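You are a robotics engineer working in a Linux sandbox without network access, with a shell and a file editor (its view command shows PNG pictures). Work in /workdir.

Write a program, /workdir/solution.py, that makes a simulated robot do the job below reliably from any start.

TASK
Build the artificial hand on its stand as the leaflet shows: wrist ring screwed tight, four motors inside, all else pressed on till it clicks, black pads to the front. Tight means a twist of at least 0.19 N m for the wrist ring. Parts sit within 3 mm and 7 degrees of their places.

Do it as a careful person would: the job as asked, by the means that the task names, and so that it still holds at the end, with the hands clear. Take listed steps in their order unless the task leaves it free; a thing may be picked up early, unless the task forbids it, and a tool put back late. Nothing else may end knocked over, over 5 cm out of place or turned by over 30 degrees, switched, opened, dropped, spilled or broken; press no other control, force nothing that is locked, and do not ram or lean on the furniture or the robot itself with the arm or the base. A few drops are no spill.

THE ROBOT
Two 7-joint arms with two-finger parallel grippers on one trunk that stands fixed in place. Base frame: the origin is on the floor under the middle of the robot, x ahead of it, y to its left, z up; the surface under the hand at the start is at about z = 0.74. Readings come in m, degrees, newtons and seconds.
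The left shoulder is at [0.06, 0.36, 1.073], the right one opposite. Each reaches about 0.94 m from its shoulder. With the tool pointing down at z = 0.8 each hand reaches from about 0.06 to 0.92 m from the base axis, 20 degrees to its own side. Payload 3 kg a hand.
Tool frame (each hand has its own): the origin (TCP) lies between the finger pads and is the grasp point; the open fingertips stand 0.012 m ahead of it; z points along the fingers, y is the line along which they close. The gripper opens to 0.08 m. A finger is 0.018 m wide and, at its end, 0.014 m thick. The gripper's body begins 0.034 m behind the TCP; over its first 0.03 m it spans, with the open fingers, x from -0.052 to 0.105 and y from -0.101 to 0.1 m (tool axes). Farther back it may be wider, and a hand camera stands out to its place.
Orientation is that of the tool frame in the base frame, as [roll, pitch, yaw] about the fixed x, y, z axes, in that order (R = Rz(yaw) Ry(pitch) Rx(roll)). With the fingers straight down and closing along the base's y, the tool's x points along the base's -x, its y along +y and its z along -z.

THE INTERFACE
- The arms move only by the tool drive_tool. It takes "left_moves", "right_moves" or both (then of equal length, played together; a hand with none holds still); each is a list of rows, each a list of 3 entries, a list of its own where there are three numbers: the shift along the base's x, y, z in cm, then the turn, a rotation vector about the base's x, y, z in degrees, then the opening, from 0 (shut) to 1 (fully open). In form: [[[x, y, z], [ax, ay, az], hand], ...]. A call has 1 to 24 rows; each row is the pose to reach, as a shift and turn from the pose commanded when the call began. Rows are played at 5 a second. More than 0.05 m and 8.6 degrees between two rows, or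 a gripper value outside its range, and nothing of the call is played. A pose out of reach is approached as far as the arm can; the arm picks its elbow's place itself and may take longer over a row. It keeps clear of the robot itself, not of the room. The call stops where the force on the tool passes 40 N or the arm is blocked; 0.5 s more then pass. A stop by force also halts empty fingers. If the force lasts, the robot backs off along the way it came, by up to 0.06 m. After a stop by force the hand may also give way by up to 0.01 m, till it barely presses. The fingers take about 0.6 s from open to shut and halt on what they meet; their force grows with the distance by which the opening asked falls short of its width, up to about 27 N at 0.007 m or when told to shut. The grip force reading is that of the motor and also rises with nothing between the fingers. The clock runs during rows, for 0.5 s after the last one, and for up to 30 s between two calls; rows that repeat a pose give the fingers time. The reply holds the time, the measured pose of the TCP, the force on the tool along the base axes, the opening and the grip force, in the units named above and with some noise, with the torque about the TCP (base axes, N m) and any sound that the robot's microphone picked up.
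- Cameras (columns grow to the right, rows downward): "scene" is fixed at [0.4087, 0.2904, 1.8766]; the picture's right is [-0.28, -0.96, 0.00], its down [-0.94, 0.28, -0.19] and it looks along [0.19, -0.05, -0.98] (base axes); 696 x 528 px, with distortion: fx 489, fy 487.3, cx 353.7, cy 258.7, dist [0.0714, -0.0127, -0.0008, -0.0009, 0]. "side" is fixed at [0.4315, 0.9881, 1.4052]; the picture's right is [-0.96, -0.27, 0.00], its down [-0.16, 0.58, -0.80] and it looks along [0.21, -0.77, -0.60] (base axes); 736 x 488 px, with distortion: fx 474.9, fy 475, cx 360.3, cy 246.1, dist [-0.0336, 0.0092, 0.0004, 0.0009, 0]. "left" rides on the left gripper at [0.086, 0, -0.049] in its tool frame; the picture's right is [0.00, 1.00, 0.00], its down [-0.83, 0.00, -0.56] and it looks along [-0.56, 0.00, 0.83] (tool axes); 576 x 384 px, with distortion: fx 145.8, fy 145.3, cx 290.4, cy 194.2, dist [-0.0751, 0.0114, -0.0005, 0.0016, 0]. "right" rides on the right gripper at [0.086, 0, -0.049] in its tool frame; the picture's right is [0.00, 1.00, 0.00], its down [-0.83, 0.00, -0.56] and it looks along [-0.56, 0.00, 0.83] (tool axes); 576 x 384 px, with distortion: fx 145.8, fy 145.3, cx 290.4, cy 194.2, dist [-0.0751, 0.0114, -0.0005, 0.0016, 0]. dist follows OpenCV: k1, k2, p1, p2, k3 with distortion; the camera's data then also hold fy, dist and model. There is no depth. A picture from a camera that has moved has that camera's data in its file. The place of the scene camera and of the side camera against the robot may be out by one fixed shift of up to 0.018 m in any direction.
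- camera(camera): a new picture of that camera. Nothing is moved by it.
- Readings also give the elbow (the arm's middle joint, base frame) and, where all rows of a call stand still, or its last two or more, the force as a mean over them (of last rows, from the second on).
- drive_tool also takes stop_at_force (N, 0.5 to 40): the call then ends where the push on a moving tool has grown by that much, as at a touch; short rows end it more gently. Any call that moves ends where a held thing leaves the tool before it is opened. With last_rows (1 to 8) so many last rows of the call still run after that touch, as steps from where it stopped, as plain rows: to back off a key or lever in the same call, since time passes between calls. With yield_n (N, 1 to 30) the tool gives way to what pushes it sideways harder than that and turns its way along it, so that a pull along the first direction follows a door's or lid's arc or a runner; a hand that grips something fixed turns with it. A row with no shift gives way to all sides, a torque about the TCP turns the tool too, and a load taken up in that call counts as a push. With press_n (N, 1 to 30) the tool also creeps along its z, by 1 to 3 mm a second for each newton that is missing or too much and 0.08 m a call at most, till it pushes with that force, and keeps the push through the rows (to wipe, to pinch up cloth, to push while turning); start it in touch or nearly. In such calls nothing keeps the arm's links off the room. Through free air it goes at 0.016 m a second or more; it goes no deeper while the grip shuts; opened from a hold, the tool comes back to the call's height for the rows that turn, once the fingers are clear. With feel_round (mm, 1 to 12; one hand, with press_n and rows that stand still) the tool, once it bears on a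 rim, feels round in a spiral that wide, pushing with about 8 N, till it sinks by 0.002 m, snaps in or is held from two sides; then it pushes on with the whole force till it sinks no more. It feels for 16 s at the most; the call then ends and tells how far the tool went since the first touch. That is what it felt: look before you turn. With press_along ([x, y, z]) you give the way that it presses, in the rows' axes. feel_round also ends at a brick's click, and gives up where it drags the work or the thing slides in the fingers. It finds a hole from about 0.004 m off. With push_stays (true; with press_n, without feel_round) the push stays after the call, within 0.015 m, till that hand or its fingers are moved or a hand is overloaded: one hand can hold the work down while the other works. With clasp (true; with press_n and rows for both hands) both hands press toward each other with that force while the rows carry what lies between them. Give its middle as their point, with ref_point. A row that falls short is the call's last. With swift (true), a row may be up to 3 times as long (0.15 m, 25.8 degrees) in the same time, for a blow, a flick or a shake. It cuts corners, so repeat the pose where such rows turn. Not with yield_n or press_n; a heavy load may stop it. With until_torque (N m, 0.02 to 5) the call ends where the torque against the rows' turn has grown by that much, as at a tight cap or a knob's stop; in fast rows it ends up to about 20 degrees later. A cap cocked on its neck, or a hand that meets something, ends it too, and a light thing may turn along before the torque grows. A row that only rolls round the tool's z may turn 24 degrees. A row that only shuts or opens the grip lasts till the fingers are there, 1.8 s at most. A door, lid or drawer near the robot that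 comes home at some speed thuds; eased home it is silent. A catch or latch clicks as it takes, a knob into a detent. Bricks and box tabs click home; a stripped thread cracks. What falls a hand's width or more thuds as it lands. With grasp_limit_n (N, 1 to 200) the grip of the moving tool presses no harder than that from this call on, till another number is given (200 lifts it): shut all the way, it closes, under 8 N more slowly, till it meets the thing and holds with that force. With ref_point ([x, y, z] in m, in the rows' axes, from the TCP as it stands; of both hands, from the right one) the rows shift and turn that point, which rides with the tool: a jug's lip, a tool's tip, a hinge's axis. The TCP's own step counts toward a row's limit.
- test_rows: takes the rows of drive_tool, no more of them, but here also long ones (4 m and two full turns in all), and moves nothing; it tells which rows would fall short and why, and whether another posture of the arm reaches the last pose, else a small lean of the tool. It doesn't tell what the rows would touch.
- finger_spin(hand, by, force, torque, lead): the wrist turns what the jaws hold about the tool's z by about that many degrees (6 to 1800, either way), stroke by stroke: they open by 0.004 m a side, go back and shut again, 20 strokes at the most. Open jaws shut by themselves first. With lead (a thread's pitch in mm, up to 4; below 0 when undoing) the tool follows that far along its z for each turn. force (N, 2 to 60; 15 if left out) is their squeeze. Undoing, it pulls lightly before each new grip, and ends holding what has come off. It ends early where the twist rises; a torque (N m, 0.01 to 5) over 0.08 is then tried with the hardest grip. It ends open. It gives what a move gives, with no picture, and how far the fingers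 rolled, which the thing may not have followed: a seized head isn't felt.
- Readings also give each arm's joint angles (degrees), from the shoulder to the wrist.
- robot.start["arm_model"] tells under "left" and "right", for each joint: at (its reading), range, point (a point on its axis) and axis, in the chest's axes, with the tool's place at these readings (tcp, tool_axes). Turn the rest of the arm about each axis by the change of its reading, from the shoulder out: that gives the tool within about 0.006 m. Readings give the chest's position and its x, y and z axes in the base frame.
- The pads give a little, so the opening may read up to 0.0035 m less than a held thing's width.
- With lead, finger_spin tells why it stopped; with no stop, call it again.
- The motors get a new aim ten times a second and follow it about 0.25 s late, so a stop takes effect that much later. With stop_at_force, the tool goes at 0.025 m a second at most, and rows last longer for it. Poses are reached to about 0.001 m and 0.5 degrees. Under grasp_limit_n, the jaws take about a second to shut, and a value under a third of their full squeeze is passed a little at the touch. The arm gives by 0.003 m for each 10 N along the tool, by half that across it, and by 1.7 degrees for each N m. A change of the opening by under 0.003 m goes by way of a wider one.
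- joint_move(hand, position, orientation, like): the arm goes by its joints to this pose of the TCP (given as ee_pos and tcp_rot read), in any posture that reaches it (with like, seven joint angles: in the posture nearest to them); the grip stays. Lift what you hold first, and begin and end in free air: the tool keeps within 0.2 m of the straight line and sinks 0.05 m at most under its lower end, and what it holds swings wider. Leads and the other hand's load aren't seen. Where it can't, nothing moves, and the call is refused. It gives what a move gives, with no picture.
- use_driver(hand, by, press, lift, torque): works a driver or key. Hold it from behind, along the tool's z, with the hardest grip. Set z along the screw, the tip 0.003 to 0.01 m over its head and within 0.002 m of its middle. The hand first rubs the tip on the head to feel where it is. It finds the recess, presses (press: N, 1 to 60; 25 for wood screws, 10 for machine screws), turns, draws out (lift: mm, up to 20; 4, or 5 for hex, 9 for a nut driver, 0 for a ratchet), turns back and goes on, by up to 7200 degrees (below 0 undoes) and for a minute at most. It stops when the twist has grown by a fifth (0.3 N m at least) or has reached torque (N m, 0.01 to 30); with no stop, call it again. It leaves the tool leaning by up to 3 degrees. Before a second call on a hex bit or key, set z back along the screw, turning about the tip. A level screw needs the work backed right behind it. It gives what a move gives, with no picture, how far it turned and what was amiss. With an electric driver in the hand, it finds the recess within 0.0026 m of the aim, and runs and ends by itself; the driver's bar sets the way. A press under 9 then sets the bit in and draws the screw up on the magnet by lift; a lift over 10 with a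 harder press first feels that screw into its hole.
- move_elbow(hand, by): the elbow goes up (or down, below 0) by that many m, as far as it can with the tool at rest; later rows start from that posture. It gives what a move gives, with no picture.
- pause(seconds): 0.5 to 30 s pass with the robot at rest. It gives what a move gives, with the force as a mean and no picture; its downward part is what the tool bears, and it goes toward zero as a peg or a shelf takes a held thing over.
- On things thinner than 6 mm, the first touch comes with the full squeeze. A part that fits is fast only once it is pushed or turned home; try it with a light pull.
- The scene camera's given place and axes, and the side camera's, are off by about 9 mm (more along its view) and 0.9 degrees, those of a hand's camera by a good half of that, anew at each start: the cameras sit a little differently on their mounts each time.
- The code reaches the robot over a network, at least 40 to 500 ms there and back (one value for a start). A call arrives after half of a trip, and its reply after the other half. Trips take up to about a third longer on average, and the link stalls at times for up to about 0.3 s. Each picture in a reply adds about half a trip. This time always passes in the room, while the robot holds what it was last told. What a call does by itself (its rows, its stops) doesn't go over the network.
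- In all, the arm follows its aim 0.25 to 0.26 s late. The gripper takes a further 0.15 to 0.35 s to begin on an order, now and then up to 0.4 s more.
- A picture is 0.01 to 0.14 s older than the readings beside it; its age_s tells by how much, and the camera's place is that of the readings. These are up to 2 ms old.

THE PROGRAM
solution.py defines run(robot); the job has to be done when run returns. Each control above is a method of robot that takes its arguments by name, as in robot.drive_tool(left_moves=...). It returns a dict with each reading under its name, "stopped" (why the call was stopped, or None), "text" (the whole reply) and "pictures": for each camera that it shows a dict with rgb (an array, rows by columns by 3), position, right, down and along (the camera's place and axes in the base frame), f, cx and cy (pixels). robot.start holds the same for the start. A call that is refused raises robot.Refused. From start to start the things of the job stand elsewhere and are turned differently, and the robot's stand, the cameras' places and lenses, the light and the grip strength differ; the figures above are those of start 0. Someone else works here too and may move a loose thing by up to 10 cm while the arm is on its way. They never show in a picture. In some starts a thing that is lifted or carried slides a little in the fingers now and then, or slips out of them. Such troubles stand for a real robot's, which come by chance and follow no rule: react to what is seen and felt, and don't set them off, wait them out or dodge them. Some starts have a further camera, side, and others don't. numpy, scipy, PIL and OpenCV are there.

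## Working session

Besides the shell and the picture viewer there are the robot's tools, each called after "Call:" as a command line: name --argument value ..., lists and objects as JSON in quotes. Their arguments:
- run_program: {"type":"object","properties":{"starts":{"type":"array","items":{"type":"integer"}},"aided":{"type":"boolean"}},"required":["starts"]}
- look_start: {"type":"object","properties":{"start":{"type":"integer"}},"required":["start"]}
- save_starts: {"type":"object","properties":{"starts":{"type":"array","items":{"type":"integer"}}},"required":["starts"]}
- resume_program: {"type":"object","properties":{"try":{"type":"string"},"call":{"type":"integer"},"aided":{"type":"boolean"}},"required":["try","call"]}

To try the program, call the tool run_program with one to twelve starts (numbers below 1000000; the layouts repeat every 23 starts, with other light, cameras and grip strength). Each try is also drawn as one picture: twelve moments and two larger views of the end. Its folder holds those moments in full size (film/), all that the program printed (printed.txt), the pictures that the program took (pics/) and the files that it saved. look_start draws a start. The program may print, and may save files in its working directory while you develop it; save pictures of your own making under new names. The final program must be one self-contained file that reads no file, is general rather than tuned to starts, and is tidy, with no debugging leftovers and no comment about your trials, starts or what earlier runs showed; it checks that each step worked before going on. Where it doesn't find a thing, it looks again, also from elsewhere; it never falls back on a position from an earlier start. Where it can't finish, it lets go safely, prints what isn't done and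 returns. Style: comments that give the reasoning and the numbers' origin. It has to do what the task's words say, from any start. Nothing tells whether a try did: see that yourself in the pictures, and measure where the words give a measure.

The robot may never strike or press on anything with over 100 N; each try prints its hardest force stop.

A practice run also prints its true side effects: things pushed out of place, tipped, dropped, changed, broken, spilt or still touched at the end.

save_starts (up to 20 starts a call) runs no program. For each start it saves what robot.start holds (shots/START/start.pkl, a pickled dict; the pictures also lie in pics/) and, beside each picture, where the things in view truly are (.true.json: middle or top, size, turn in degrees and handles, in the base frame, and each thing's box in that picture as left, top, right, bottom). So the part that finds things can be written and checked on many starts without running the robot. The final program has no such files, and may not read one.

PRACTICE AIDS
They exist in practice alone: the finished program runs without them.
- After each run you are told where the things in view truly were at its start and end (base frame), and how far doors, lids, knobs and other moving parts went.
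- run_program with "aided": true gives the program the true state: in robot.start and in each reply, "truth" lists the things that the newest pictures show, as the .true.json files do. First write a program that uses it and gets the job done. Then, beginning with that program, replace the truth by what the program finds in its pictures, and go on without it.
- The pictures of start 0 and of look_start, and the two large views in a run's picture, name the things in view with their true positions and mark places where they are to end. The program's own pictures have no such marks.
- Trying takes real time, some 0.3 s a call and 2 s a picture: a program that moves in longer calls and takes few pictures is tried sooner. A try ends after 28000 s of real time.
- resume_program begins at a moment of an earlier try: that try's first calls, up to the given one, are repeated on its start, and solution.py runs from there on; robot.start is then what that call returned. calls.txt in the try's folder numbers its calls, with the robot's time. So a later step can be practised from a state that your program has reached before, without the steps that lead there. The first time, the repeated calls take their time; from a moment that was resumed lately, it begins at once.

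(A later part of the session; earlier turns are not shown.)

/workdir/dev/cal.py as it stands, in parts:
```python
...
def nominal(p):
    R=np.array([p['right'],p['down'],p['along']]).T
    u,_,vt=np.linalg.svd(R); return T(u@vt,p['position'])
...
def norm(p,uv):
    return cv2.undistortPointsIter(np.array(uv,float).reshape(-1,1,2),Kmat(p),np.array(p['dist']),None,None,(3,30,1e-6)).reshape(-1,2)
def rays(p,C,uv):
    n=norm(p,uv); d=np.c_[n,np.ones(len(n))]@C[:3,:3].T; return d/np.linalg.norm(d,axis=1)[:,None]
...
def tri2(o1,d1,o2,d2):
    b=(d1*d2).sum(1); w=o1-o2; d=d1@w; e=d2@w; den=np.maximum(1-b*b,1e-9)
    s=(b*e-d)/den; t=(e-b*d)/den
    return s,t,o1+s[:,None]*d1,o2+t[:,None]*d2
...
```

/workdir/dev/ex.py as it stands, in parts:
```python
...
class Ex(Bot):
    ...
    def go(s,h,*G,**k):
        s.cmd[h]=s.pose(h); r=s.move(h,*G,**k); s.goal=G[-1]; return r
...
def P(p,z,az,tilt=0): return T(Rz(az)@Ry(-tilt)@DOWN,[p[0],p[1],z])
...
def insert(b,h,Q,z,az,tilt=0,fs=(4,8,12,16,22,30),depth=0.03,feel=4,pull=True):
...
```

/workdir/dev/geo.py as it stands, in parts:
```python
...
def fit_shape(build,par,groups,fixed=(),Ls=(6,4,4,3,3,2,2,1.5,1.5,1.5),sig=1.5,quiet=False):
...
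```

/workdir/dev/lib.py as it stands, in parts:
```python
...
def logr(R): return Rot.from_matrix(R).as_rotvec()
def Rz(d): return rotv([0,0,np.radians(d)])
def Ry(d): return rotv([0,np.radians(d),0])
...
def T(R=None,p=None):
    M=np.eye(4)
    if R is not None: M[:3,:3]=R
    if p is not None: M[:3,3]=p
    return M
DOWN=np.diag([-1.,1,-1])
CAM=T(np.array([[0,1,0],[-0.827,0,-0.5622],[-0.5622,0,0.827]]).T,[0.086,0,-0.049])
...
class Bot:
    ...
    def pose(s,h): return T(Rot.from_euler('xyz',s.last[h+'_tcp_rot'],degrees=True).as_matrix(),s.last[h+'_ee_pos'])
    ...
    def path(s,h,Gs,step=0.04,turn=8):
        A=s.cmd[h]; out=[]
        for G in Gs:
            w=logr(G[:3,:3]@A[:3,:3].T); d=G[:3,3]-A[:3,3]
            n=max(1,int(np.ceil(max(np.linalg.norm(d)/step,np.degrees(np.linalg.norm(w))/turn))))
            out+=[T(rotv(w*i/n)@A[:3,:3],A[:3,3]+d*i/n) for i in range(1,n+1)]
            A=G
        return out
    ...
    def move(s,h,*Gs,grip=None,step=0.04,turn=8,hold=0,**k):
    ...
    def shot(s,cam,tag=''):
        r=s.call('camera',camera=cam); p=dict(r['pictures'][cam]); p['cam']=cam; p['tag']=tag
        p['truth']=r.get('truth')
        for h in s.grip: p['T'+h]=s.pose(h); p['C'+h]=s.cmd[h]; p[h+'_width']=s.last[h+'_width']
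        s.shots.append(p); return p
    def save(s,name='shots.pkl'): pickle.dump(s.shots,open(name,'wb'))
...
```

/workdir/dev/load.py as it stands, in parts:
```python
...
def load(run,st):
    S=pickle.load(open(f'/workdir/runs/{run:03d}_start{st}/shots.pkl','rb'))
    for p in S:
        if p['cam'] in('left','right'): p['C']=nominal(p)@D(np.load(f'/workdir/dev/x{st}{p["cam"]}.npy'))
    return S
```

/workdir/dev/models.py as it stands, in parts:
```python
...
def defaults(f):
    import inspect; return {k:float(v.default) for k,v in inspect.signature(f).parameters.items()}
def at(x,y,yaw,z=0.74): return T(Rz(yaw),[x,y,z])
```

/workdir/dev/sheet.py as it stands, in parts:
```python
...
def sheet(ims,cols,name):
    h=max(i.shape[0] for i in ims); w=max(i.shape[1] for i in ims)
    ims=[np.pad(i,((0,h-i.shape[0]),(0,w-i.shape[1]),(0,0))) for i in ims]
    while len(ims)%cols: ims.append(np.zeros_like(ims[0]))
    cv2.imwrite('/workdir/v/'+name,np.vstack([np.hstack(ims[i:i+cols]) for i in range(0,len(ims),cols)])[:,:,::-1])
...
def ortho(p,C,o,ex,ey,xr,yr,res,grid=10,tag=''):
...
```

```bash
cd /workdir; cat runs/015_start23/printed.txt | sed 's/the left tool went since the first touch/went/' | cut -c1-230 | grep -v '^at ' | head -84
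```

```text
[0.591 0.129 0.75 ]
shut t 10.8 [0.5913, 0.1311, 0.7557] [-179.9, 0.0, 180.0] F [0.08, -0.01, 0.13] w 0.0455  
touch t 18.0 [0.7605, 0.1096, 0.805] [179.9, 0.0, -99.9] F [-0.7, 0.7, 0.7] w 0.0455  the force on the tool changed  
feel t 21.0 [0.7602, 0.1103, 0.7981] [179.9, 0.0, -99.9] F [-0.85, 1.73, 2.12] w 0.0455  it sank and bears again, or is {'went': [-0.0006, 0.0007, -0.0068]}
turn t 24.9 [0.7595, 0.1101, 0.7965] [179.9, 0.0, -19.8] F [-1.6, 0.8, 2.7] w 0.0455  
turn t 35.0 [0.7599, 0.1099, 0.7946] [179.9, -0.2, -20.2] F [0.0, 0.2, 3.8] w 0.044  
turn t 45.6 [0.7604, 0.11, 0.7921] [-179.9, -0.1, -20.2] F [-4.5, 2.2, 1.7] w 0.045  
turn t 56.1 [0.7597, 0.1098, 0.7894] [179.9, -0.2, 34.5] F [-0.3, 0.7, 1.3] w 0.0454 : the torque grew by the amount 
spin t 69.2 [0.7601, 0.11, 0.7895] [179.9, -0.2, 25.3] F [0.17, 0.23, -0.19] w 0.069 o the torque asked for {'fingers rolled': 2.0, 'strokes': 2}
[([0.76, 0.11, 0.786], -171.0, 0, [0.776, 0.796])]
PALM
shut t 78.7 [0.7111, 0.1981, 0.8095] [179.8, -0.2, 172.8] F [-0.02, 0.23, 0.07] w 0.0336  
goal [0.7589 0.1098 0.865 ]
touch t 86.4 [0.7591, 0.1099, 0.8827] [-179.9, -0.2, 90.2] F [-0.5, -0.2, -1.3] w 0.0337  the force on the tool changed  
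feel t 91.3 [0.7582, 0.1101, 0.8659] [179.9, -0.2, 90.2] F [-1.24, 0.38, 1.0] w 0.0337  it sank and bears again, or is {'went': [-0.0007, 0.0001, -0.0011], 'heard': 'snap'}
pull t 94.7 [0.7582, 0.1101, 0.8659] [179.9, -0.2, 90.2] F [-3.25, 0.86, -6.81] w 0.0337  
shut t 107.3 [0.7394, 0.328, 0.7796] [179.8, -0.2, 120.4] F [-0.19, -0.03, 0.47] w 0.0107  
goal [0.7603 0.0783 0.885 ]
touch t 114.3 [0.7606, 0.0779, 0.9082] [-179.9, -0.2, 90.0] F [1.3, 1.0, -0.3] w 0.0107  the force on the tool changed  
feel t 120.4 [0.76, 0.0763, 0.8866] [-179.9, -0.3, 90.0] F [-0.71, 0.23, 1.79] w 0.0107  it sank and bears again, or is {'went': [-0.0007, -0.0013, -0.0213]}
shut t 130.2 [0.7422, 0.3753, 0.7791] [179.9, 0.0, 120.4] F [0.16, 0.02, 0.04] w 0.0108  
goal [0.7603 0.0993 0.885 ]
touch t 137.2 [0.7601, 0.0996, 0.9071] [-179.7, 0.1, 89.9] F [0.3, -0.1, -0.7] w 0.0108  the force on the tool changed  
feel t 143.8 [0.7593, 0.0998, 0.8863] [179.7, 0.2, 89.9] F [-0.85, 0.04, 1.69] w 0.0108  it sank and bears again, or is {'went': [-0.0009, 0.0, 0.0]}
shut t 154.0 [0.7466, 0.4212, 0.778] [-180.0, 0.1, 120.2] F [0.02, -0.2, 0.16] w 0.0107  
goal [0.7603 0.1203 0.885 ]
touch t 161.2 [0.7601, 0.1201, 0.9065] [180.0, -0.1, 89.9] F [0.1, -0.2, -0.1] w 0.0107  the force on the tool changed  
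feel t 166.1 [0.7594, 0.1203, 0.8853] [180.0, -0.1, 89.9] F [0.11, 0.53, 1.44] w 0.0107  it sank and bears again, or is {'went': [-0.0006, 0.0003, -0.0211]}
shut t 177.3 [0.6667, 0.6466, 0.7763] [-180.0, 0.2, 119.7] F [-0.12, 0.25, 0.2] w 0.0108  
goal [0.7603 0.1413 0.885 ]
touch t 185.6 [0.7598, 0.1417, 0.9068] [179.9, 0.0, 89.7] F [-0.8, 0.0, -0.4] w 0.0108  the force on the tool changed  
feel t 191.8 [0.7592, 0.1417, 0.8857] [179.5, 0.1, 89.8] F [-0.22, 0.12, 1.86] w 0.0108  it sank and bears again, or is {'went': [-0.001, -0.0002, 0.0001]}
[([0.76, 0.141, 0.866], 16.0, 0, [0.849, 0.883]), ([0.76, 0.12, 0.866], -126.0, 0, [0.849, 0.883]), ([0.76, 0.1, 0.866], -126.0, 0, [0.849, 0.883]), ([0.76, 0.078, 0.866], -126.0, 0, [0.849, 0.883])]
BAR
shut t 199.4 [0.8663, 0.108, 0.837] [-175.5, 24.8, 128.2] F [1.31, 0.06, 1.38] w 0.0  
put t 201.4 [0.8696, 0.1081, 0.8323] [-174.8, 25.0, 128.6] F [2.0, -1.1, 0.5] w 0.0  the force on the tool changed  
shut t 212.5 [0.722, 0.2591, 0.757] [179.8, 0.0, -89.7] F [-0.01, -0.04, 0.17] w 0.0  
goal [0.759  0.1098 0.888 ]
touch t 223.8 [0.7594, 0.1096, 0.8954] [-179.9, -0.1, 89.7] F [0.2, 0.5, 1.8] w 0.0  the force on the tool changed  
feel t 234.8 [0.7561, 0.1182, 0.8956] [-179.9, 0.0, 88.9] F [-0.5, 0.13, 4.01] w 0.0  {'went': [-0.0034, 0.0083, 0.0002]}
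press 8 t 236.1 [0.7563, 0.1179, 0.8956] [-180.0, -0.1, 88.9] F [-2.95, 1.54, 7.71] w 0.0  
press 16 t 237.5 [0.7563, 0.1178, 0.8956] [179.9, -0.1, 88.9] F [-6.14, 3.02, 14.52] w 0.0  
press 25 t 238.8 [0.7564, 0.1179, 0.8955] [179.6, -0.1, 89.0] F [-10.0, 4.0, 23.31] w 0.0  
pull t 242.2 [0.7563, 0.117, 0.9011] [-179.9, 0.1, 88.8] F [0.15, 0.07, -0.01] w 0.0  
[([0.875, 0.088, 0.758], 126.0, 0, [0.74, 0.777])]
BATT
shut t 253.1 [0.6492, 0.0381, 0.7868] [-180.0, 0.2, 140.9] F [0.12, 0.06, -0.05] w 0.0318  
goal [0.7878 0.1098 0.879 ]
touch t 260.1 [0.7887, 0.1101, 0.8998] [180.0, -0.1, 179.9] F [1.0, 0.8, 0.1] w 0.0318  the force on the tool changed  
feel t 264.8 [0.7907, 0.11, 0.8807] [-180.0, -0.5, 180.0] F [1.12, 0.02, 1.14] w 0.0318  it sank and bears again, or is {'went': [0.0017, 0.0001, -0.0186], 'heard': 'snap'}
press 8 t 266.1 [0.7907, 0.11, 0.8807] [-180.0, -0.5, 179.9] F [-1.83, 0.78, 6.55] w 0.0318  
press 16 t 267.5 [0.7908, 0.11, 0.8806] [179.9, -0.5, 179.9] F [-4.91, 2.16, 14.17] w 0.0318  
press 25 t 269.0 [0.7909, 0.11, 0.8806] [-180.0, -0.2, 179.9] F [-9.67, 3.77, 23.48] w 0.0318  
pull t 272.3 [0.7907, 0.1101, 0.8807] [-180.0, -0.1, 180.0] F [3.9, -2.74, -6.32] w 0.0318  
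TLINK
shut t 286.2 [0.8398, 0.3515, 0.7651] [-180.0, -30.0, 31.8] F [-0.05, 0.2, -0.02] w 0.0223  
goal [0.7568 0.0438 0.8535]
touch t 294.7 [0.7557, 0.0538, 0.9077] [-179.4, -28.4, 88.0] F [0.0, -0.1, 0.1] w 0.0223  the force on the tool changed  
feel t 313.1 [0.7553, 0.0551, 0.8968] [-179.6, -28.0, 89.8] F [-0.66, -1.97, 2.71] w 0.0223  {'left hand out of reach, approached as far as the arm can': 'row 3 (row 3: the arm is stretched; short by 0.0 m and 0.0 degrees)', 'went
press 8 t 313.8 [0.7553, 0.0551, 0.8968] [-179.6, -28.0, 89.8] F [-1.6, -2.6, 1.9] w 0.0223  {'left hand out of reach, approached as far as the arm can': 'row 1 (row 1: the arm is stretched; short by 0.0 m and 0.0 degrees)'}
press 16 t 314.6 [0.7553, 0.0551, 0.8968] [-179.6, -28.0, 89.8] F [-0.5, -3.5, 2.7] w 0.0223  {'left hand out of reach, approached as far as the arm can': 'row 1 (row 1: the arm is stretched; short by 0.0 m and 0.0 degrees)'}
press 25 t 315.4 [0.7553, 0.0551, 0.8968] [-179.6, -28.0, 89.8] F [-1.1, -3.7, 2.7] w 0.0223  {'left hand out of reach, approached as far as the arm can': 'row 1 (row 1: the arm is stretched; short by 0.0 m and 0.0 degrees)'}
pull t 318.3 [0.7536, 0.0552, 0.898] [-179.4, -28.0, 90.4] F [0.94, -5.49, -1.47] w 0.0222  
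[([0.753, -0.182, 0.752], 145.0, 71, [0.729, 0.774])]
TTIP
shut t 330.0 [0.5459, -0.166, 0.7652] [171.3, -0.2, -165.0] F [-0.07, -0.04, 0.03] w 0.0226  
goal [0.7543 0.0398 0.886 ]
touch t 339.2 [0.7541, 0.0382, 0.8829] [170.8, 0.2, 90.2] F [1.1, -1.2, -0.4] w 0.0228  
feel t 344.9 [0.7549, 0.037, 0.8547] [170.9, 0.4, 90.2] F [-0.13, -0.4, 1.1] w 0.0228  it sank and bears again, or is {'went': [0.0004, -0.0004, -0.0089]}
press 8 t 346.2 [0.7554, 0.0367, 0.8545] [170.5, 0.3, 90.2] F [-1.93, 0.82, 6.24] w 0.0228  
press 16 t 347.6 [0.756, 0.0364, 0.8544] [170.2, 0.3, 90.2] F [-3.42, 1.86, 13.62] w 0.0228  
pull t 350.9 [0.7546, 0.0369, 0.8582] [170.9, 0.4, 90.2] F [0.25, -0.06, -0.45] w 0.0227  
LINK
shut t 362.9 [0.6798, 0.3257, 0.7712] [-179.8, 0.1, -36.0] F [0.23, 0.01, -0.06] w 0.0193  
goal [0.7595 0.0783 0.925 ]
touch t 372.2 [0.7597, 0.0785, 0.9221] [179.9, 0.0, 90.0] F [0.7, 0.0, 0.6] w 0.0193  
feel t 390.3 [0.76, 0.0786, 0.9142] [-179.8, -0.1, 90.3] F [-0.21, 0.1, 3.66] w 0.0193  {'went': [0.0005, -0.0003, 0.0]}
press 8 t 391.7 [0.7601, 0.0784, 0.9141] [-179.8, -0.2, 89.9] F [-3.4, 2.0, 6.88] w 0.0193  
press 16 t 393.1 [0.7602, 0.0784, 0.9138] [-179.9, -0.1, 89.9] F [-5.38, 2.76, 14.31] w 0.0193  
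pull t 396.4 [0.7608, 0.0782, 0.9181] [-179.8, -0.1, 89.8] F [0.22, 0.25, 0.18] w 0.0193  
[([0.761, 0.079, 0.908], -90.0, 0, [0.883, 0.933]), ([0.554, 0.416, 0.765], 73.0, 0, [0.74, 0.79]), ([0.599, 0.53, 0.775], 177.0, 0, [0.75, 0.8]), ([0.559, 0.586, 0.765], -44.0, 0, [0.74, 0.79])]
LINK
shut t 409.4 [0.555, 0.4155, 0.7713] [179.9, 0.0, -106.6] F [0.15, -0.05, 0.18] w 0.019  
goal [0.7595 0.0993 0.928 ]
```

```bash
cd /workdir/dev; cat > t.py <<'EOF'
from models import *
import json,glob
ims=[]
for s in range(23):
    st=pickle.load(open(f'/workdir/shots/{s}/start.pkl','rb')); p=st['pictures']['scene']; C=nominal(p)
    # shift from the true places
    im=ortho(p,C,[0,0,0.752],[0,-1,0],[1,0,0],(-330,70),(580,980),1.3,grid=0,tag=str(s))
    f=cv2.GaussianBlur(im.astype(np.float32),(0,0),1); blue=(f[...,2]-f[...,0])/(f.sum(2)+20)
    b0=np.median(blue); m=np.clip((b0-blue)/0.07,0,1)
    yy,xx=np.mgrid[-60:61,-60:61]; r=np.hypot(xx,yy)*1.3; k=((r<57)&(r>30))/((r<57)&(r>30)).sum()-((r>62)&(r<75))/((r>62)&(r<75)).sum()
    sc=cv2.filter2D(m.astype(np.float32),-1,k.astype(np.float32)); sc[:60]=0; v,u=np.unravel_index(sc.argmax(),sc.shape)
    x,y=0.98-v*1.3e-3,0.33-u*1.3e-3; cv2.circle(im,(int(u),int(v)),46,(255,0,0),1)
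    print(s,round(x,3),round(y,3),'dl %.3f dr %.3f'%(np.hypot(x-.06,y-.36),np.hypot(x-.06,y+.36)),sc.max().round(2)); ims.append(im)
sheet(ims,6,'a.png')
EOF
python3 t.py
```

```text
0 0.777 0.093 dl 0.765 dr 0.848 0.82
1 0.766 0.096 dl 0.753 dr 0.840 0.82
2 0.743 0.164 dl 0.711 dr 0.861 0.96
3 0.769 0.177 dl 0.733 dr 0.889 0.85
4 0.763 0.114 dl 0.745 dr 0.848 0.82
5 0.788 0.161 dl 0.754 dr 0.895 0.78
6 0.814 0.112 dl 0.793 dr 0.889 0.88
7 0.749 0.169 dl 0.715 dr 0.868 0.9
8 0.786 0.145 dl 0.757 dr 0.885 0.88
9 0.746 0.166 dl 0.713 dr 0.865 0.95
10 0.749 0.123 dl 0.728 dr 0.841 0.87
11 0.737 0.156 dl 0.707 dr 0.851 0.96
12 0.777 0.153 dl 0.746 dr 0.882 0.85
13 0.76 0.105 dl 0.745 dr 0.841 0.91
14 0.754 0.117 dl 0.735 dr 0.842 0.96
15 0.767 0.13 dl 0.743 dr 0.860 0.95
16 0.788 0.153 dl 0.756 dr 0.890 0.72
17 0.828 0.177 dl 0.789 dr 0.937 0.8
18 0.762 0.135 dl 0.737 dr 0.859 0.74
19 0.758 0.155 dl 0.727 dr 0.867 0.96
20 0.754 0.161 dl 0.722 dr 0.868 0.95
21 0.781 0.166 dl 0.747 dr 0.893 0.87
22 0.78 0.166 dl 0.745 dr 0.892 0.89
```

View /workdir/v/a.png

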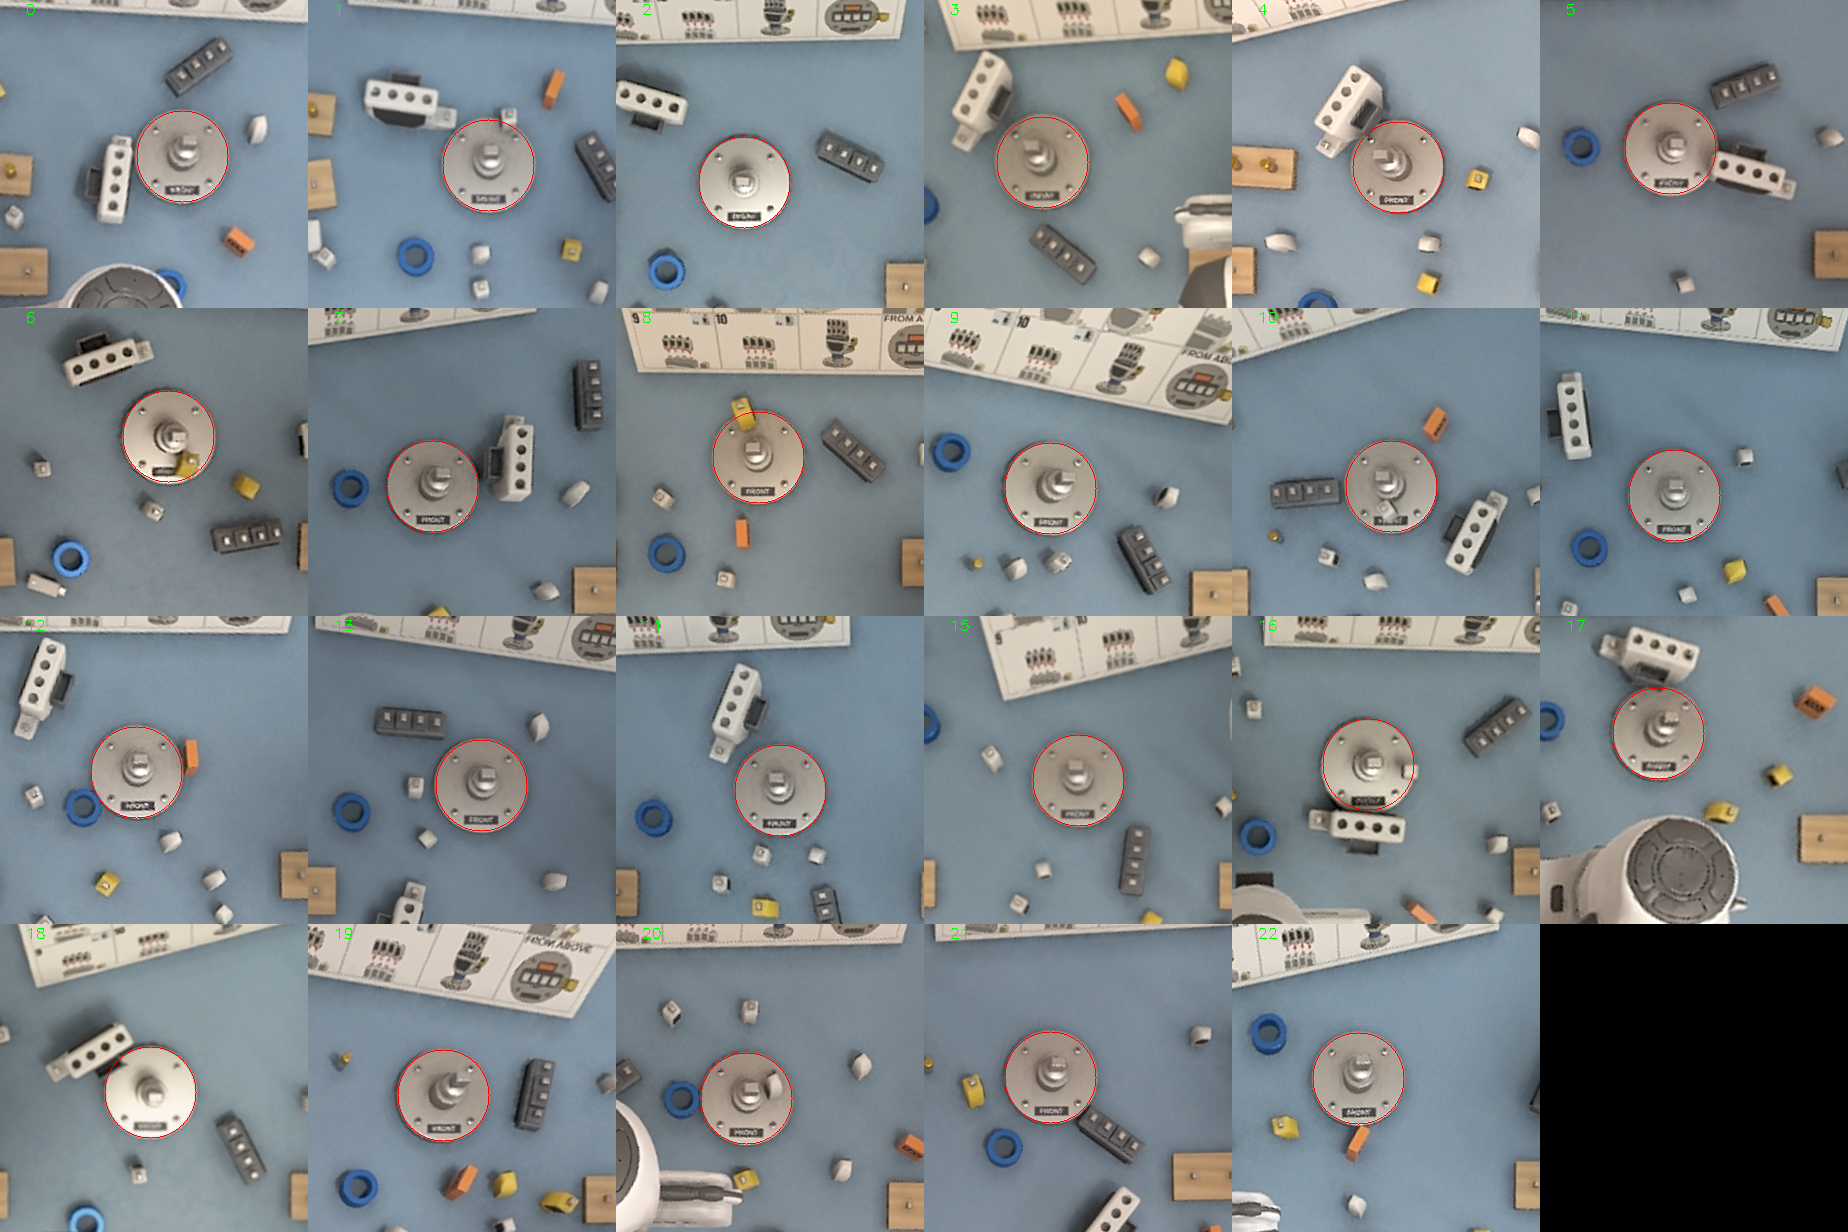

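```bash
cd /workdir; cat > solution.py <<'EOF'
import sys; sys.path.insert(0,'/workdir/dev')
from ex import *
def run(robot):
    b=Ex(robot); c=np.array([0.5,-0.1,0.98])
    b.go('right',P(c,c[2],0),grip=0.5)
    R=Rz(-90)@Ry(-56)@DOWN
    def cam(d,dx,dz):
        G=T(R,c+[dx,d,dz]-R@CAM[:3,3]); b.go('left',G,hold=2,grip=1); b.shot('left')
    b.go('left',P((0.5,0.3),1.02,-90,20)); cam(0.3,0,0.034); cam(0.24,0,0.034); cam(0.24,-0.09,0.034); cam(0.24,0.05,0.034); cam(0.26,0,-0.06); cam(0.3,0,0.15)
    for az in (90,-90,180):
        cam(0.34,0,0.034); b.go('right',P(c,c[2],az/2)); b.go('right',P(c,c[2],az)); cam(0.26,0,0.034); cam(0.26,0,-0.06); cam(0.34,0,0.034); b.go('right',P(c,c[2],az/2)); b.go('right',P(c,c[2],0))
    b.save()
    # how true are readings and commands?
    b.shots=[]; b.go('right',P((0.4,-0.45),1.0,0)); h='left'; b.go(h,P((0.5,0.3),1.02,-90,0)); b.go(h,P((0.76,0.1),0.9,-90,0)); b.cmd[h]=G=b.pose(h)
    rng=np.random.default_rng(0)
    for k in range(24):
        d=rng.normal(size=3)*(0.0005 if k<8 else 0.003 if k<16 else 0.012); d[2]=abs(d[2])
        b.move(h,T(G[:3,:3],G[:3,3]+d),hold=1); b.shot(h)
    b.save('jit.pkl')
EOF
```

```text
(no output)
```

Call:
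run_program --starts '[0]' --aided true

```text
start 0: the program ran to its end; ended at 132 s after 101 calls; force stops 0; side effects: none; picture: runs/016_start0/film.png
truly, at the start (base frame, m): finger motor middle [0.666, 0.646, 0.757], turned 47.0 degrees; finger motor middle [0.748, 0.421, 0.759], turned -95.0 degrees; finger motor middle [0.743, 0.375, 0.759], turned -95.0 degrees; finger motor middle [0.739, 0.33, 0.759], turned -95.0 degrees; wrist ring middle [0.591, 0.129, 0.75], turned 103.0 degrees; hand palm middle [0.725, 0.206, 0.777], turned -7.0 degrees; knuckle bar middle [0.875, 0.088, 0.758], turned 126.0 degrees; finger link middle [0.68, 0.325, 0.765], turned 144.0 degrees; fingertip middle [0.79, 0.016, 0.762], turned 99.0 degrees; finger link middle [0.554, 0.416, 0.765], turned 73.0 degrees; fingertip middle [0.821, -0.131, 0.762], turned 142.0 degrees; finger link middle [0.599, 0.53, 0.775], turned 177.0 degrees; fingertip middle [0.695, -0.333, 0.762], turned 138.0 degrees; finger link middle [0.559, 0.586, 0.765], turned -44.0 degrees; fingertip middle [0.923, -0.207, 0.762], turned -72.0 degrees; thumb link middle [0.842, 0.352, 0.762], turned -148.0 degrees
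truly, at the end (base frame, m): finger motor middle [0.666, 0.646, 0.757], turned 47.0 degrees; finger motor middle [0.748, 0.421, 0.759], turned -95.0 degrees; finger motor middle [0.743, 0.375, 0.759], turned -95.0 degrees; finger motor middle [0.739, 0.33, 0.759], turned -95.0 degrees; wrist ring middle [0.591, 0.129, 0.75], turned 103.0 degrees; hand palm middle [0.725, 0.206, 0.777], turned -7.0 degrees; knuckle bar middle [0.875, 0.088, 0.758], turned 126.0 degrees; finger link middle [0.68, 0.325, 0.765], turned 144.0 degrees; fingertip middle [0.79, 0.016, 0.762], turned 99.0 degrees; finger link middle [0.554, 0.416, 0.765], turned 73.0 degrees; fingertip middle [0.821, -0.131, 0.762], turned 142.0 degrees; finger link middle [0.599, 0.53, 0.775], turned 177.0 degrees; fingertip middle [0.695, -0.333, 0.762], turned 138.0 degrees; finger link middle [0.559, 0.586, 0.765], turned -44.0 degrees; fingertip middle [0.923, -0.207, 0.762], turned -72.0 degrees; thumb link middle [0.842, 0.352, 0.762], turned -148.0 degrees
```

```bash
cd /workdir/dev; cat > t.py <<'EOF'
from models import *
S=load(16,0); ims=[]
for i in (1,2,3,4,5):
    p=S[i]; G=p['Tright']; ims.append(ortho(p,p['C'],G[:3,3],G[:3,0],-G[:3,2],(-90,130),(-20,280),0.5,grid=20,tag=str(i)))
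for i in (7,8,11,12,15):
    p=S[i]; G=p['Tright']; ims.append(ortho(p,p['C'],G[:3,3],G[:3,1] if i<14 else G[:3,0],-G[:3,2],(-110,110) if i<14 else (-90,130),(-20,280),0.5,grid=20,tag=str(i)))
sheet(ims,5,'a.png')
J=pickle.load(open('/workdir/runs/016_start0/jit.pkl','rb')); x=np.load('x0left.npy'); o=[]
d=defaults(stand)
for p in J:
    p['C']=p['Cleft']@CAM@D(x); G=[[at(.760,.110,-90),[p],(0,1,2,5)]]
    fit_shape(stand,d,G,fixed=d,Ls=(3,2,2,1.5,1.5),quiet=True); e=-(G[0][0][:3,3]-[.76,.11,.74])*1e3
    o.append(np.r_[e,(p['Tleft']-p['Cleft'])[:3,3]*1e3,(nominal(p)-p['Cleft']@CAM)[:3,3]*1e3,np.degrees(logr(p['Tleft'][:3,:3]@p['Cleft'][:3,:3].T)),np.degrees(logr(nominal(p)[:3,:3]@(p['Cleft']@CAM)[:3,:3].T))])
np.set_printoptions(linewidth=200,suppress=True); o=np.array(o); print(np.round(o,2)); print(o.std(0).round(2)); print((o[:,:3]-o[:,3:6]).std(0),(o[:,:3]-o[:,6:9]).std(0))
EOF
python3 t.py
```

```text
[[-0.06  0.21 -1.64 -0.06  0.07 -0.32  0.01 -0.02 -0.87  0.    0.    0.    0.06 -0.02  0.01]
 [ 0.59 -0.1  -2.11  0.65 -0.13 -1.08  0.82 -0.32 -1.73  0.    0.    0.    0.06 -0.03 -0.  ]
 [ 0.97 -1.15 -2.29  0.95 -1.17 -1.25  1.22 -1.36 -1.7   0.    0.   -0.1   0.05 -0.01 -0.  ]
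 [ 0.44 -0.79 -2.05  0.33 -0.89 -0.72  0.7  -0.97 -1.57  0.    0.   -0.1   0.07 -0.02 -0.01]
 [ 0.97 -0.98 -2.67  0.86 -0.99 -1.32  1.23 -1.18 -2.27  0.    0.   -0.1   0.07 -0.02 -0.01]
 [ 0.16 -0.78 -2.23  0.07 -0.93 -0.86  0.44 -1.01 -1.81  0.    0.   -0.1   0.07 -0.02 -0.01]
 [ 0.66 -0.5  -2.83  0.69 -0.52 -1.66  1.07 -0.71 -2.11  0.    0.   -0.1   0.05 -0.02 -0.01]
 [ 0.88 -0.94 -2.94  0.62 -0.97 -1.78  1.09 -1.35 -2.33  0.1  -0.   -0.1   0.06 -0.01 -0.01]
 [ 0.97 -1.15 -3.1   0.99 -1.28 -1.83  1.26 -1.47 -2.48  0.1  -0.   -0.1   0.07 -0.02 -0.02]
 [ 1.2  -1.   -2.59  1.27 -1.13 -1.06  1.64 -1.11 -2.21  0.    0.   -0.1   0.06 -0.01 -0.01]
 [ 0.81 -1.42 -2.75  1.03 -1.57 -1.18  1.   -1.56 -2.13  0.    0.   -0.1   0.05 -0.03 -0.02]
 [ 0.14 -1.21 -2.79  0.18 -1.34 -1.57  0.55 -1.53 -2.22  0.    0.   -0.1   0.05 -0.02 -0.  ]
 [ 0.63 -0.54 -2.63  0.56 -0.81 -1.35  0.63 -0.6  -2.1   0.1  -0.   -0.1   0.05 -0.01 -0.02]
 [-0.11 -0.36 -2.68 -0.28 -0.32 -1.34  0.19 -0.61 -1.79  0.1  -0.   -0.1   0.05 -0.01 -0.02]
 [ 0.88 -1.06 -2.13  0.86 -0.94 -0.79  1.23 -1.53 -1.74  0.    0.   -0.1   0.05 -0.   -0.03]
 [ 0.93 -1.02 -2.64  0.74 -0.97 -1.18  1.11 -1.16 -2.13  0.    0.   -0.1   0.06 -0.01  0.  ]
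 [ 0.77  0.43 -2.04  0.68  0.02 -1.39  0.85 -0.57 -2.34  0.1  -0.   -0.    0.05  0.   -0.02]
 [ 1.3  -0.14 -2.95  1.2  -0.75 -1.18  1.47 -0.23 -2.43 -0.   -0.1  -0.1   0.06 -0.03 -0.02]
 [ 0.8  -0.47 -2.57  0.86 -0.54 -1.06  1.03 -0.63 -1.91  0.    0.   -0.1   0.06 -0.01 -0.03]
 [-0.16 -0.39 -2.98 -0.15 -0.49 -1.44  0.32 -0.48 -2.29  0.1  -0.   -0.    0.04  0.    0.  ]
 [ 0.5  -1.42 -3.35  0.54 -1.16 -1.77  0.71 -1.55 -2.82  0.    0.   -0.1   0.04 -0.01 -0.02]
 [ 0.42 -1.04 -3.03  0.25 -0.45 -1.2   0.82 -1.13 -2.35  0.    0.    0.    0.06 -0.   -0.02]
 [ 0.44 -0.65 -2.87  0.3  -0.94 -2.6   0.57 -1.53 -3.05  0.1   0.1  -0.1   0.05 -0.01 -0.02]
 [ 0.76 -1.47 -3.54  0.54 -1.32 -1.8   0.81 -1.51 -2.45 -0.   -0.1  -0.1   0.06 -0.03 -0.01]]
[0.39 0.5  0.44 0.41 0.43 0.45 0.39 0.47 0.43 0.05 0.04 0.04 0.01 0.01 0.01]
[0.10875146 0.22313606 0.33412333] [0.12394732 0.23042424 0.2816678 ]
```

View /workdir/v/a.png

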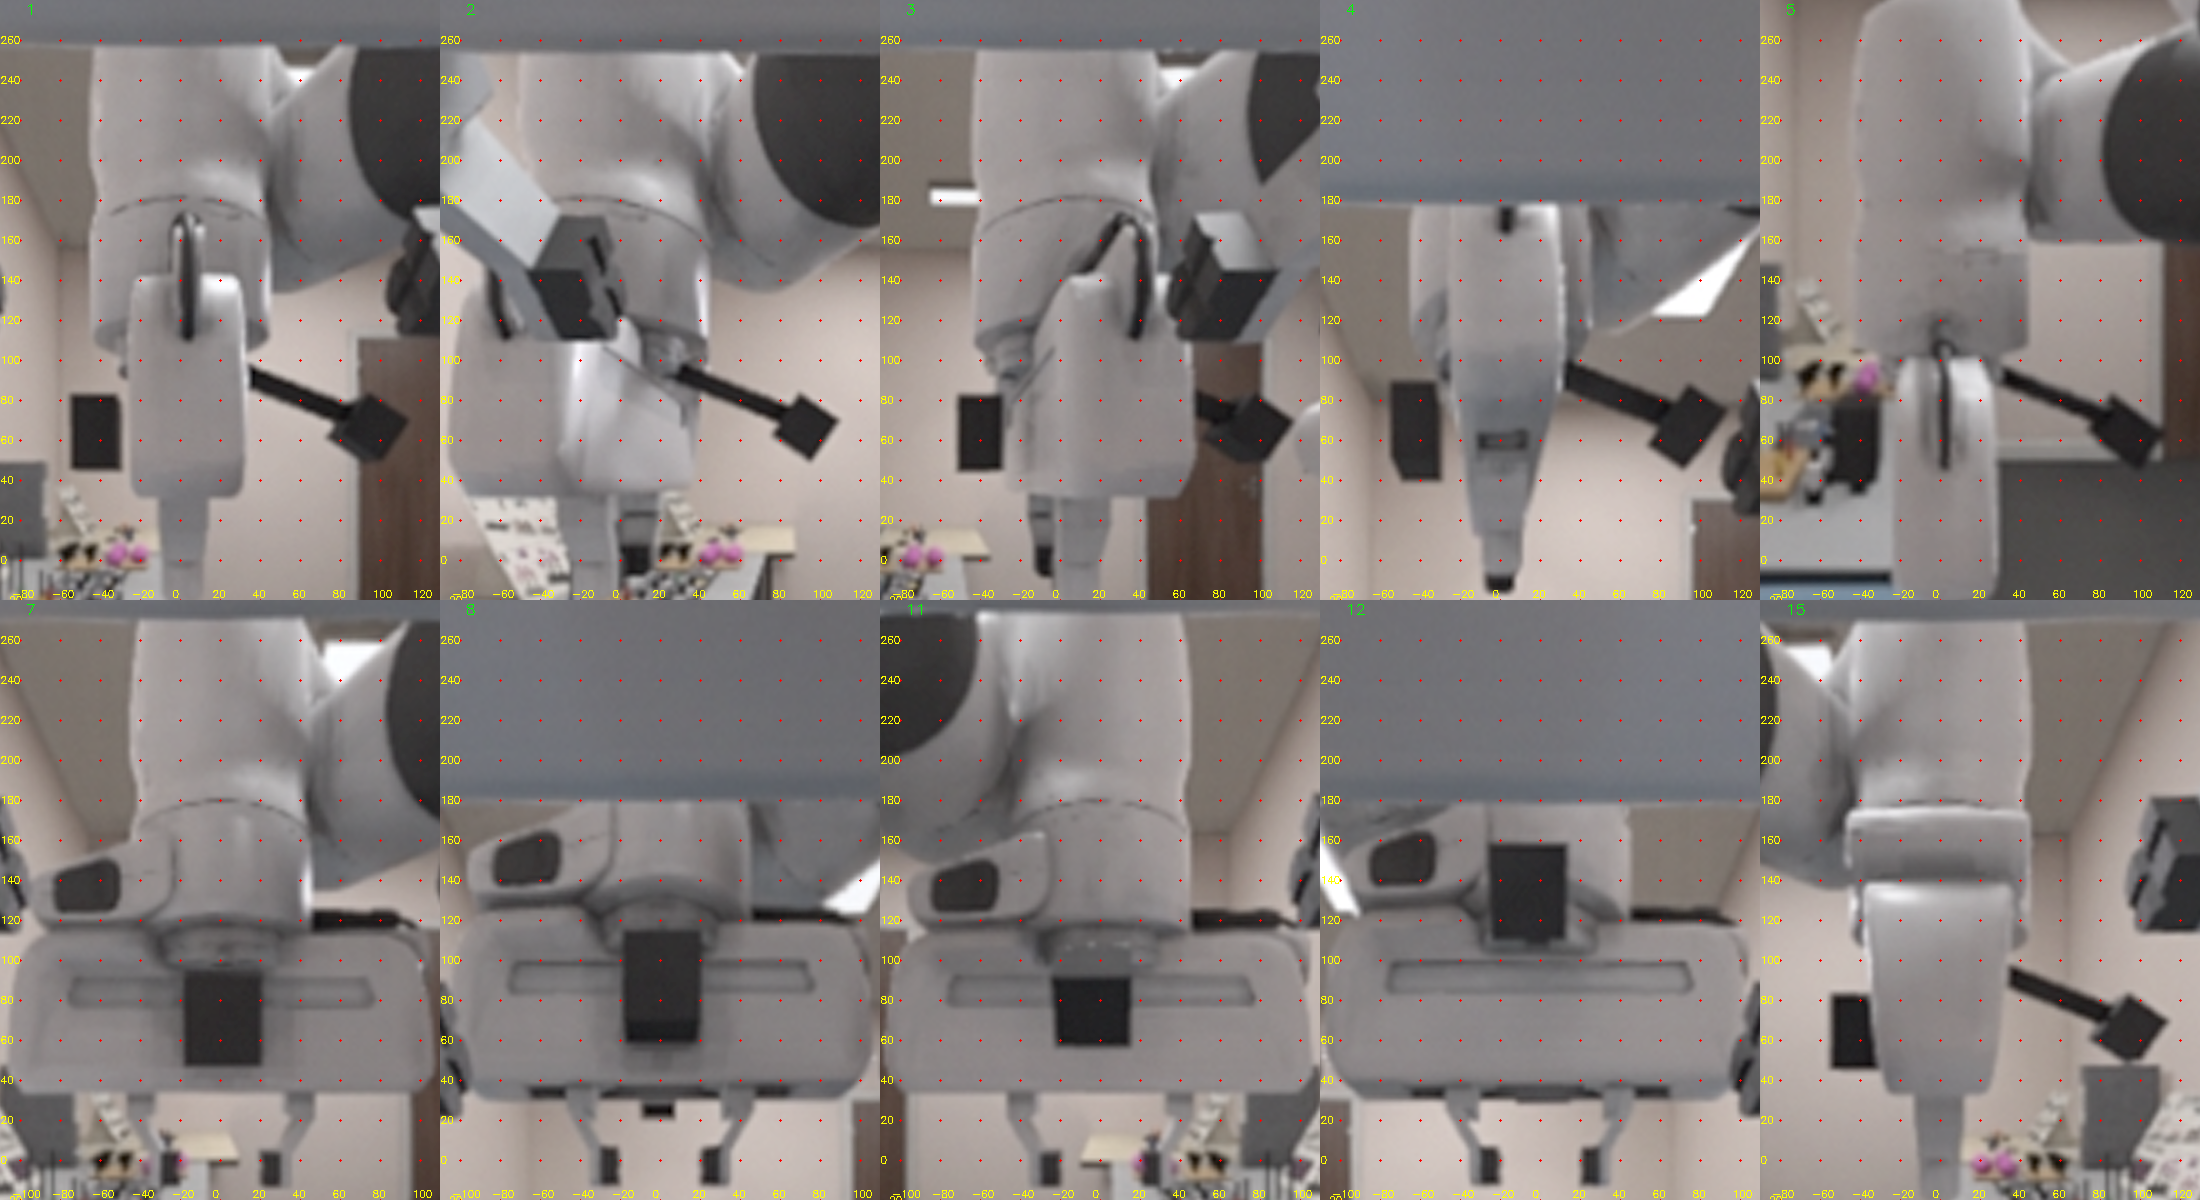

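```bash
cd /workdir/dev; cat > t.py <<'EOF'
from models import *
S=[p for p in load(4,0) if p['cam']=='left']
sift=cv2.SIFT_create(contrastThreshold=0.02); F=[]
for p in S[:24]:
    k,d=sift.detectAndCompute(cv2.cvtColor(p['rgb'],cv2.COLOR_RGB2GRAY),None); F.append((np.array([a.pt for a in k]),d))
X=[]
for i in range(len(F)):
  for j in range(i):
    if np.linalg.norm(S[i]['C'][:3,3]-S[j]['C'][:3,3])<0.05: continue
    m=[a for a,b in cv2.BFMatcher().knnMatch(F[i][1],F[j][1],k=2) if a.distance<0.7*b.distance]
    if len(m)<5: continue
    s,t,A,B=tri2(S[i]['C'][:3,3],rays(S[i],S[i]['C'],F[i][0][[x.queryIdx for x in m]]),S[j]['C'][:3,3],rays(S[j],S[j]['C'],F[j][0][[x.trainIdx for x in m]]))
    X.append(A[(np.linalg.norm(A-B,axis=1)<0.001)&(s>0.15)])
X=np.vstack(X); L=X[(X[:,0]>0.93)&(X[:,0]<1.3)&(X[:,2]>0.76)&(abs(X[:,1]-0.12)<0.2)]
r=least_squares(lambda a:a[0]+a[1]*(L[:,1]-.12)+a[2]*(L[:,2]-.74)-L[:,0],[.95,0,.5],loss='cauchy',f_scale=0.003); print(len(L),r.x,L.max(0))
st=pickle.load(open('/workdir/shots/0/start.pkl','rb')); k=Kin(st['arm_model']['left'],np.array(st['chest position']))
G=T(Rot.from_euler('xyz',[-179.6,-28.0,89.8],degrees=True).as_matrix(),[0.7553, 0.0551, 0.8968]); d=G[:3,3]-0.207*G[:3,2]-k.P[0]; a=d@G[:3,2]; print(np.hypot(a,np.sqrt(d@d-a*a)-0.088))
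print(np.linalg.norm(k.P[3]-k.P[0]),np.linalg.norm(k.P[4]-k.P[3]))
for s in range(23):
    st=pickle.load(open(f'/workdir/shots/{s}/start.pkl','rb')); print(s,st['chest position'],st['left_ee_pos'],st['right_ee_pos'],st['left_tcp_rot'])
ims=[cv2.resize(pickle.load(open(f'/workdir/shots/{s}/start.pkl','rb'))['pictures']['side']['rgb'],None,fx=0.65,fy=0.65,interpolation=cv2.INTER_AREA) for s in (1,6,8,9,15,17,19,22)]
sheet(ims,4,'a.png')
EOF
python3 t.py
```

```text
10020 [0.9405047  0.06464748 0.57614869] [1.14748052 0.31999651 1.00500982]
0.7192653334518798
0.32662645330713796 0.3927824461454458
0 [0.0, 0.0001, 1.0731] [0.4684, 0.2371, 1.055] [0.5478, -0.2232, 1.0436] [180.0, 0.0, -180.0]
1 [0.0001, -0.0, 1.0731] [0.444, 0.3617, 1.0361] [0.515, -0.1149, 1.1111] [180.0, 0.0, 180.0]
2 [0.0001, 0.0001, 1.0729] [0.5855, 0.3775, 1.0892] [0.5216, -0.1825, 1.1124] [-180.0, 0.0, 180.0]
3 [0.0, 0.0, 1.0732] [0.468, 0.3179, 1.0389] [0.5946, -0.1422, 1.0133] [-180.0, 0.0, 180.0]
4 [-0.0001, -0.0001, 1.0731] [0.4458, 0.2965, 1.1138] [0.4324, -0.5538, 1.0744] [180.0, 0.0, 180.0]
5 [-0.0001, -0.0, 1.0731] [0.3189, 0.6907, 1.0199] [0.4798, -0.0716, 1.0426] [-180.0, 0.0, 180.0]
6 [0.0002, 0.0002, 1.073] [0.6017, 0.2976, 1.0877] [0.624, -0.1276, 1.0872] [-180.0, 0.0, -180.0]
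7 [0.0, 0.0, 1.0729] [0.4811, 0.3264, 1.056] [0.6717, -0.1655, 1.032] [-180.0, 0.0, 180.0]
8 [-0.0001, -0.0001, 1.073] [0.5767, 0.3407, 1.108] [0.4803, -0.0676, 1.0297] [-180.0, 0.0, -180.0]
9 [-0.0, -0.0001, 1.0731] [0.4672, 0.4149, 1.1171] [0.6813, -0.099, 1.1121] [-180.0, 0.0, -180.0]
10 [0.0001, -0.0002, 1.0729] [0.5653, 0.3622, 1.041] [0.5778, -0.1741, 1.1079] [-180.0, 0.0, -180.0]
11 [-0.0, -0.0001, 1.0732] [0.2997, 0.7047, 1.0148] [0.6386, -0.1454, 1.0082] [180.0, 0.0, 180.0]
12 [0.0001, -0.0, 1.0729] [0.4893, 0.355, 1.0691] [0.5475, -0.0972, 1.0918] [180.0, 0.0, -180.0]
13 [0.0001, 0.0001, 1.0728] [0.4824, 0.359, 1.069] [0.5568, -0.1112, 1.1117] [180.0, 0.0, -180.0]
14 [-0.0001, 0.0001, 1.073] [0.4722, 0.2465, 1.0763] [0.5503, -0.1795, 1.0479] [-180.0, 0.0, 180.0]
15 [-0.0001, 0.0, 1.0731] [0.526, 0.4088, 1.0385] [0.6808, -0.1295, 1.1111] [-180.0, 0.0, 180.0]
16 [0.0, 0.0001, 1.0729] [0.5909, 0.303, 1.0327] [0.5295, -0.1324, 1.0366] [-180.0, 0.0, 180.0]
17 [-0.0, -0.0001, 1.0732] [0.5463, 0.2907, 1.0331] [0.6137, -0.2167, 1.1006] [-180.0, 0.0, 180.0]
18 [-0.0001, -0.0001, 1.0731] [0.617, 0.2339, 1.0971] [0.4962, -0.1946, 1.0749] [180.0, 0.0, -180.0]
19 [0.0, -0.0001, 1.0731] [0.2768, 0.7196, 1.0841] [0.4087, -0.0384, 1.0827] [180.0, 0.0, -180.0]
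20 [0.0, -0.0, 1.073] [0.5824, 0.311, 1.1161] [0.6297, -0.2058, 1.0968] [-180.0, 0.0, -180.0]
21 [0.0002, 0.0, 1.073] [0.3264, 0.6844, 1.0694] [0.6166, -0.1542, 1.0352] [-180.0, 0.0, -180.0]
22 [-0.0, -0.0, 1.0732] [0.5003, 0.3661, 1.0581] [0.6316, -0.1331, 1.0243] [180.0, 0.0, -180.0]
```

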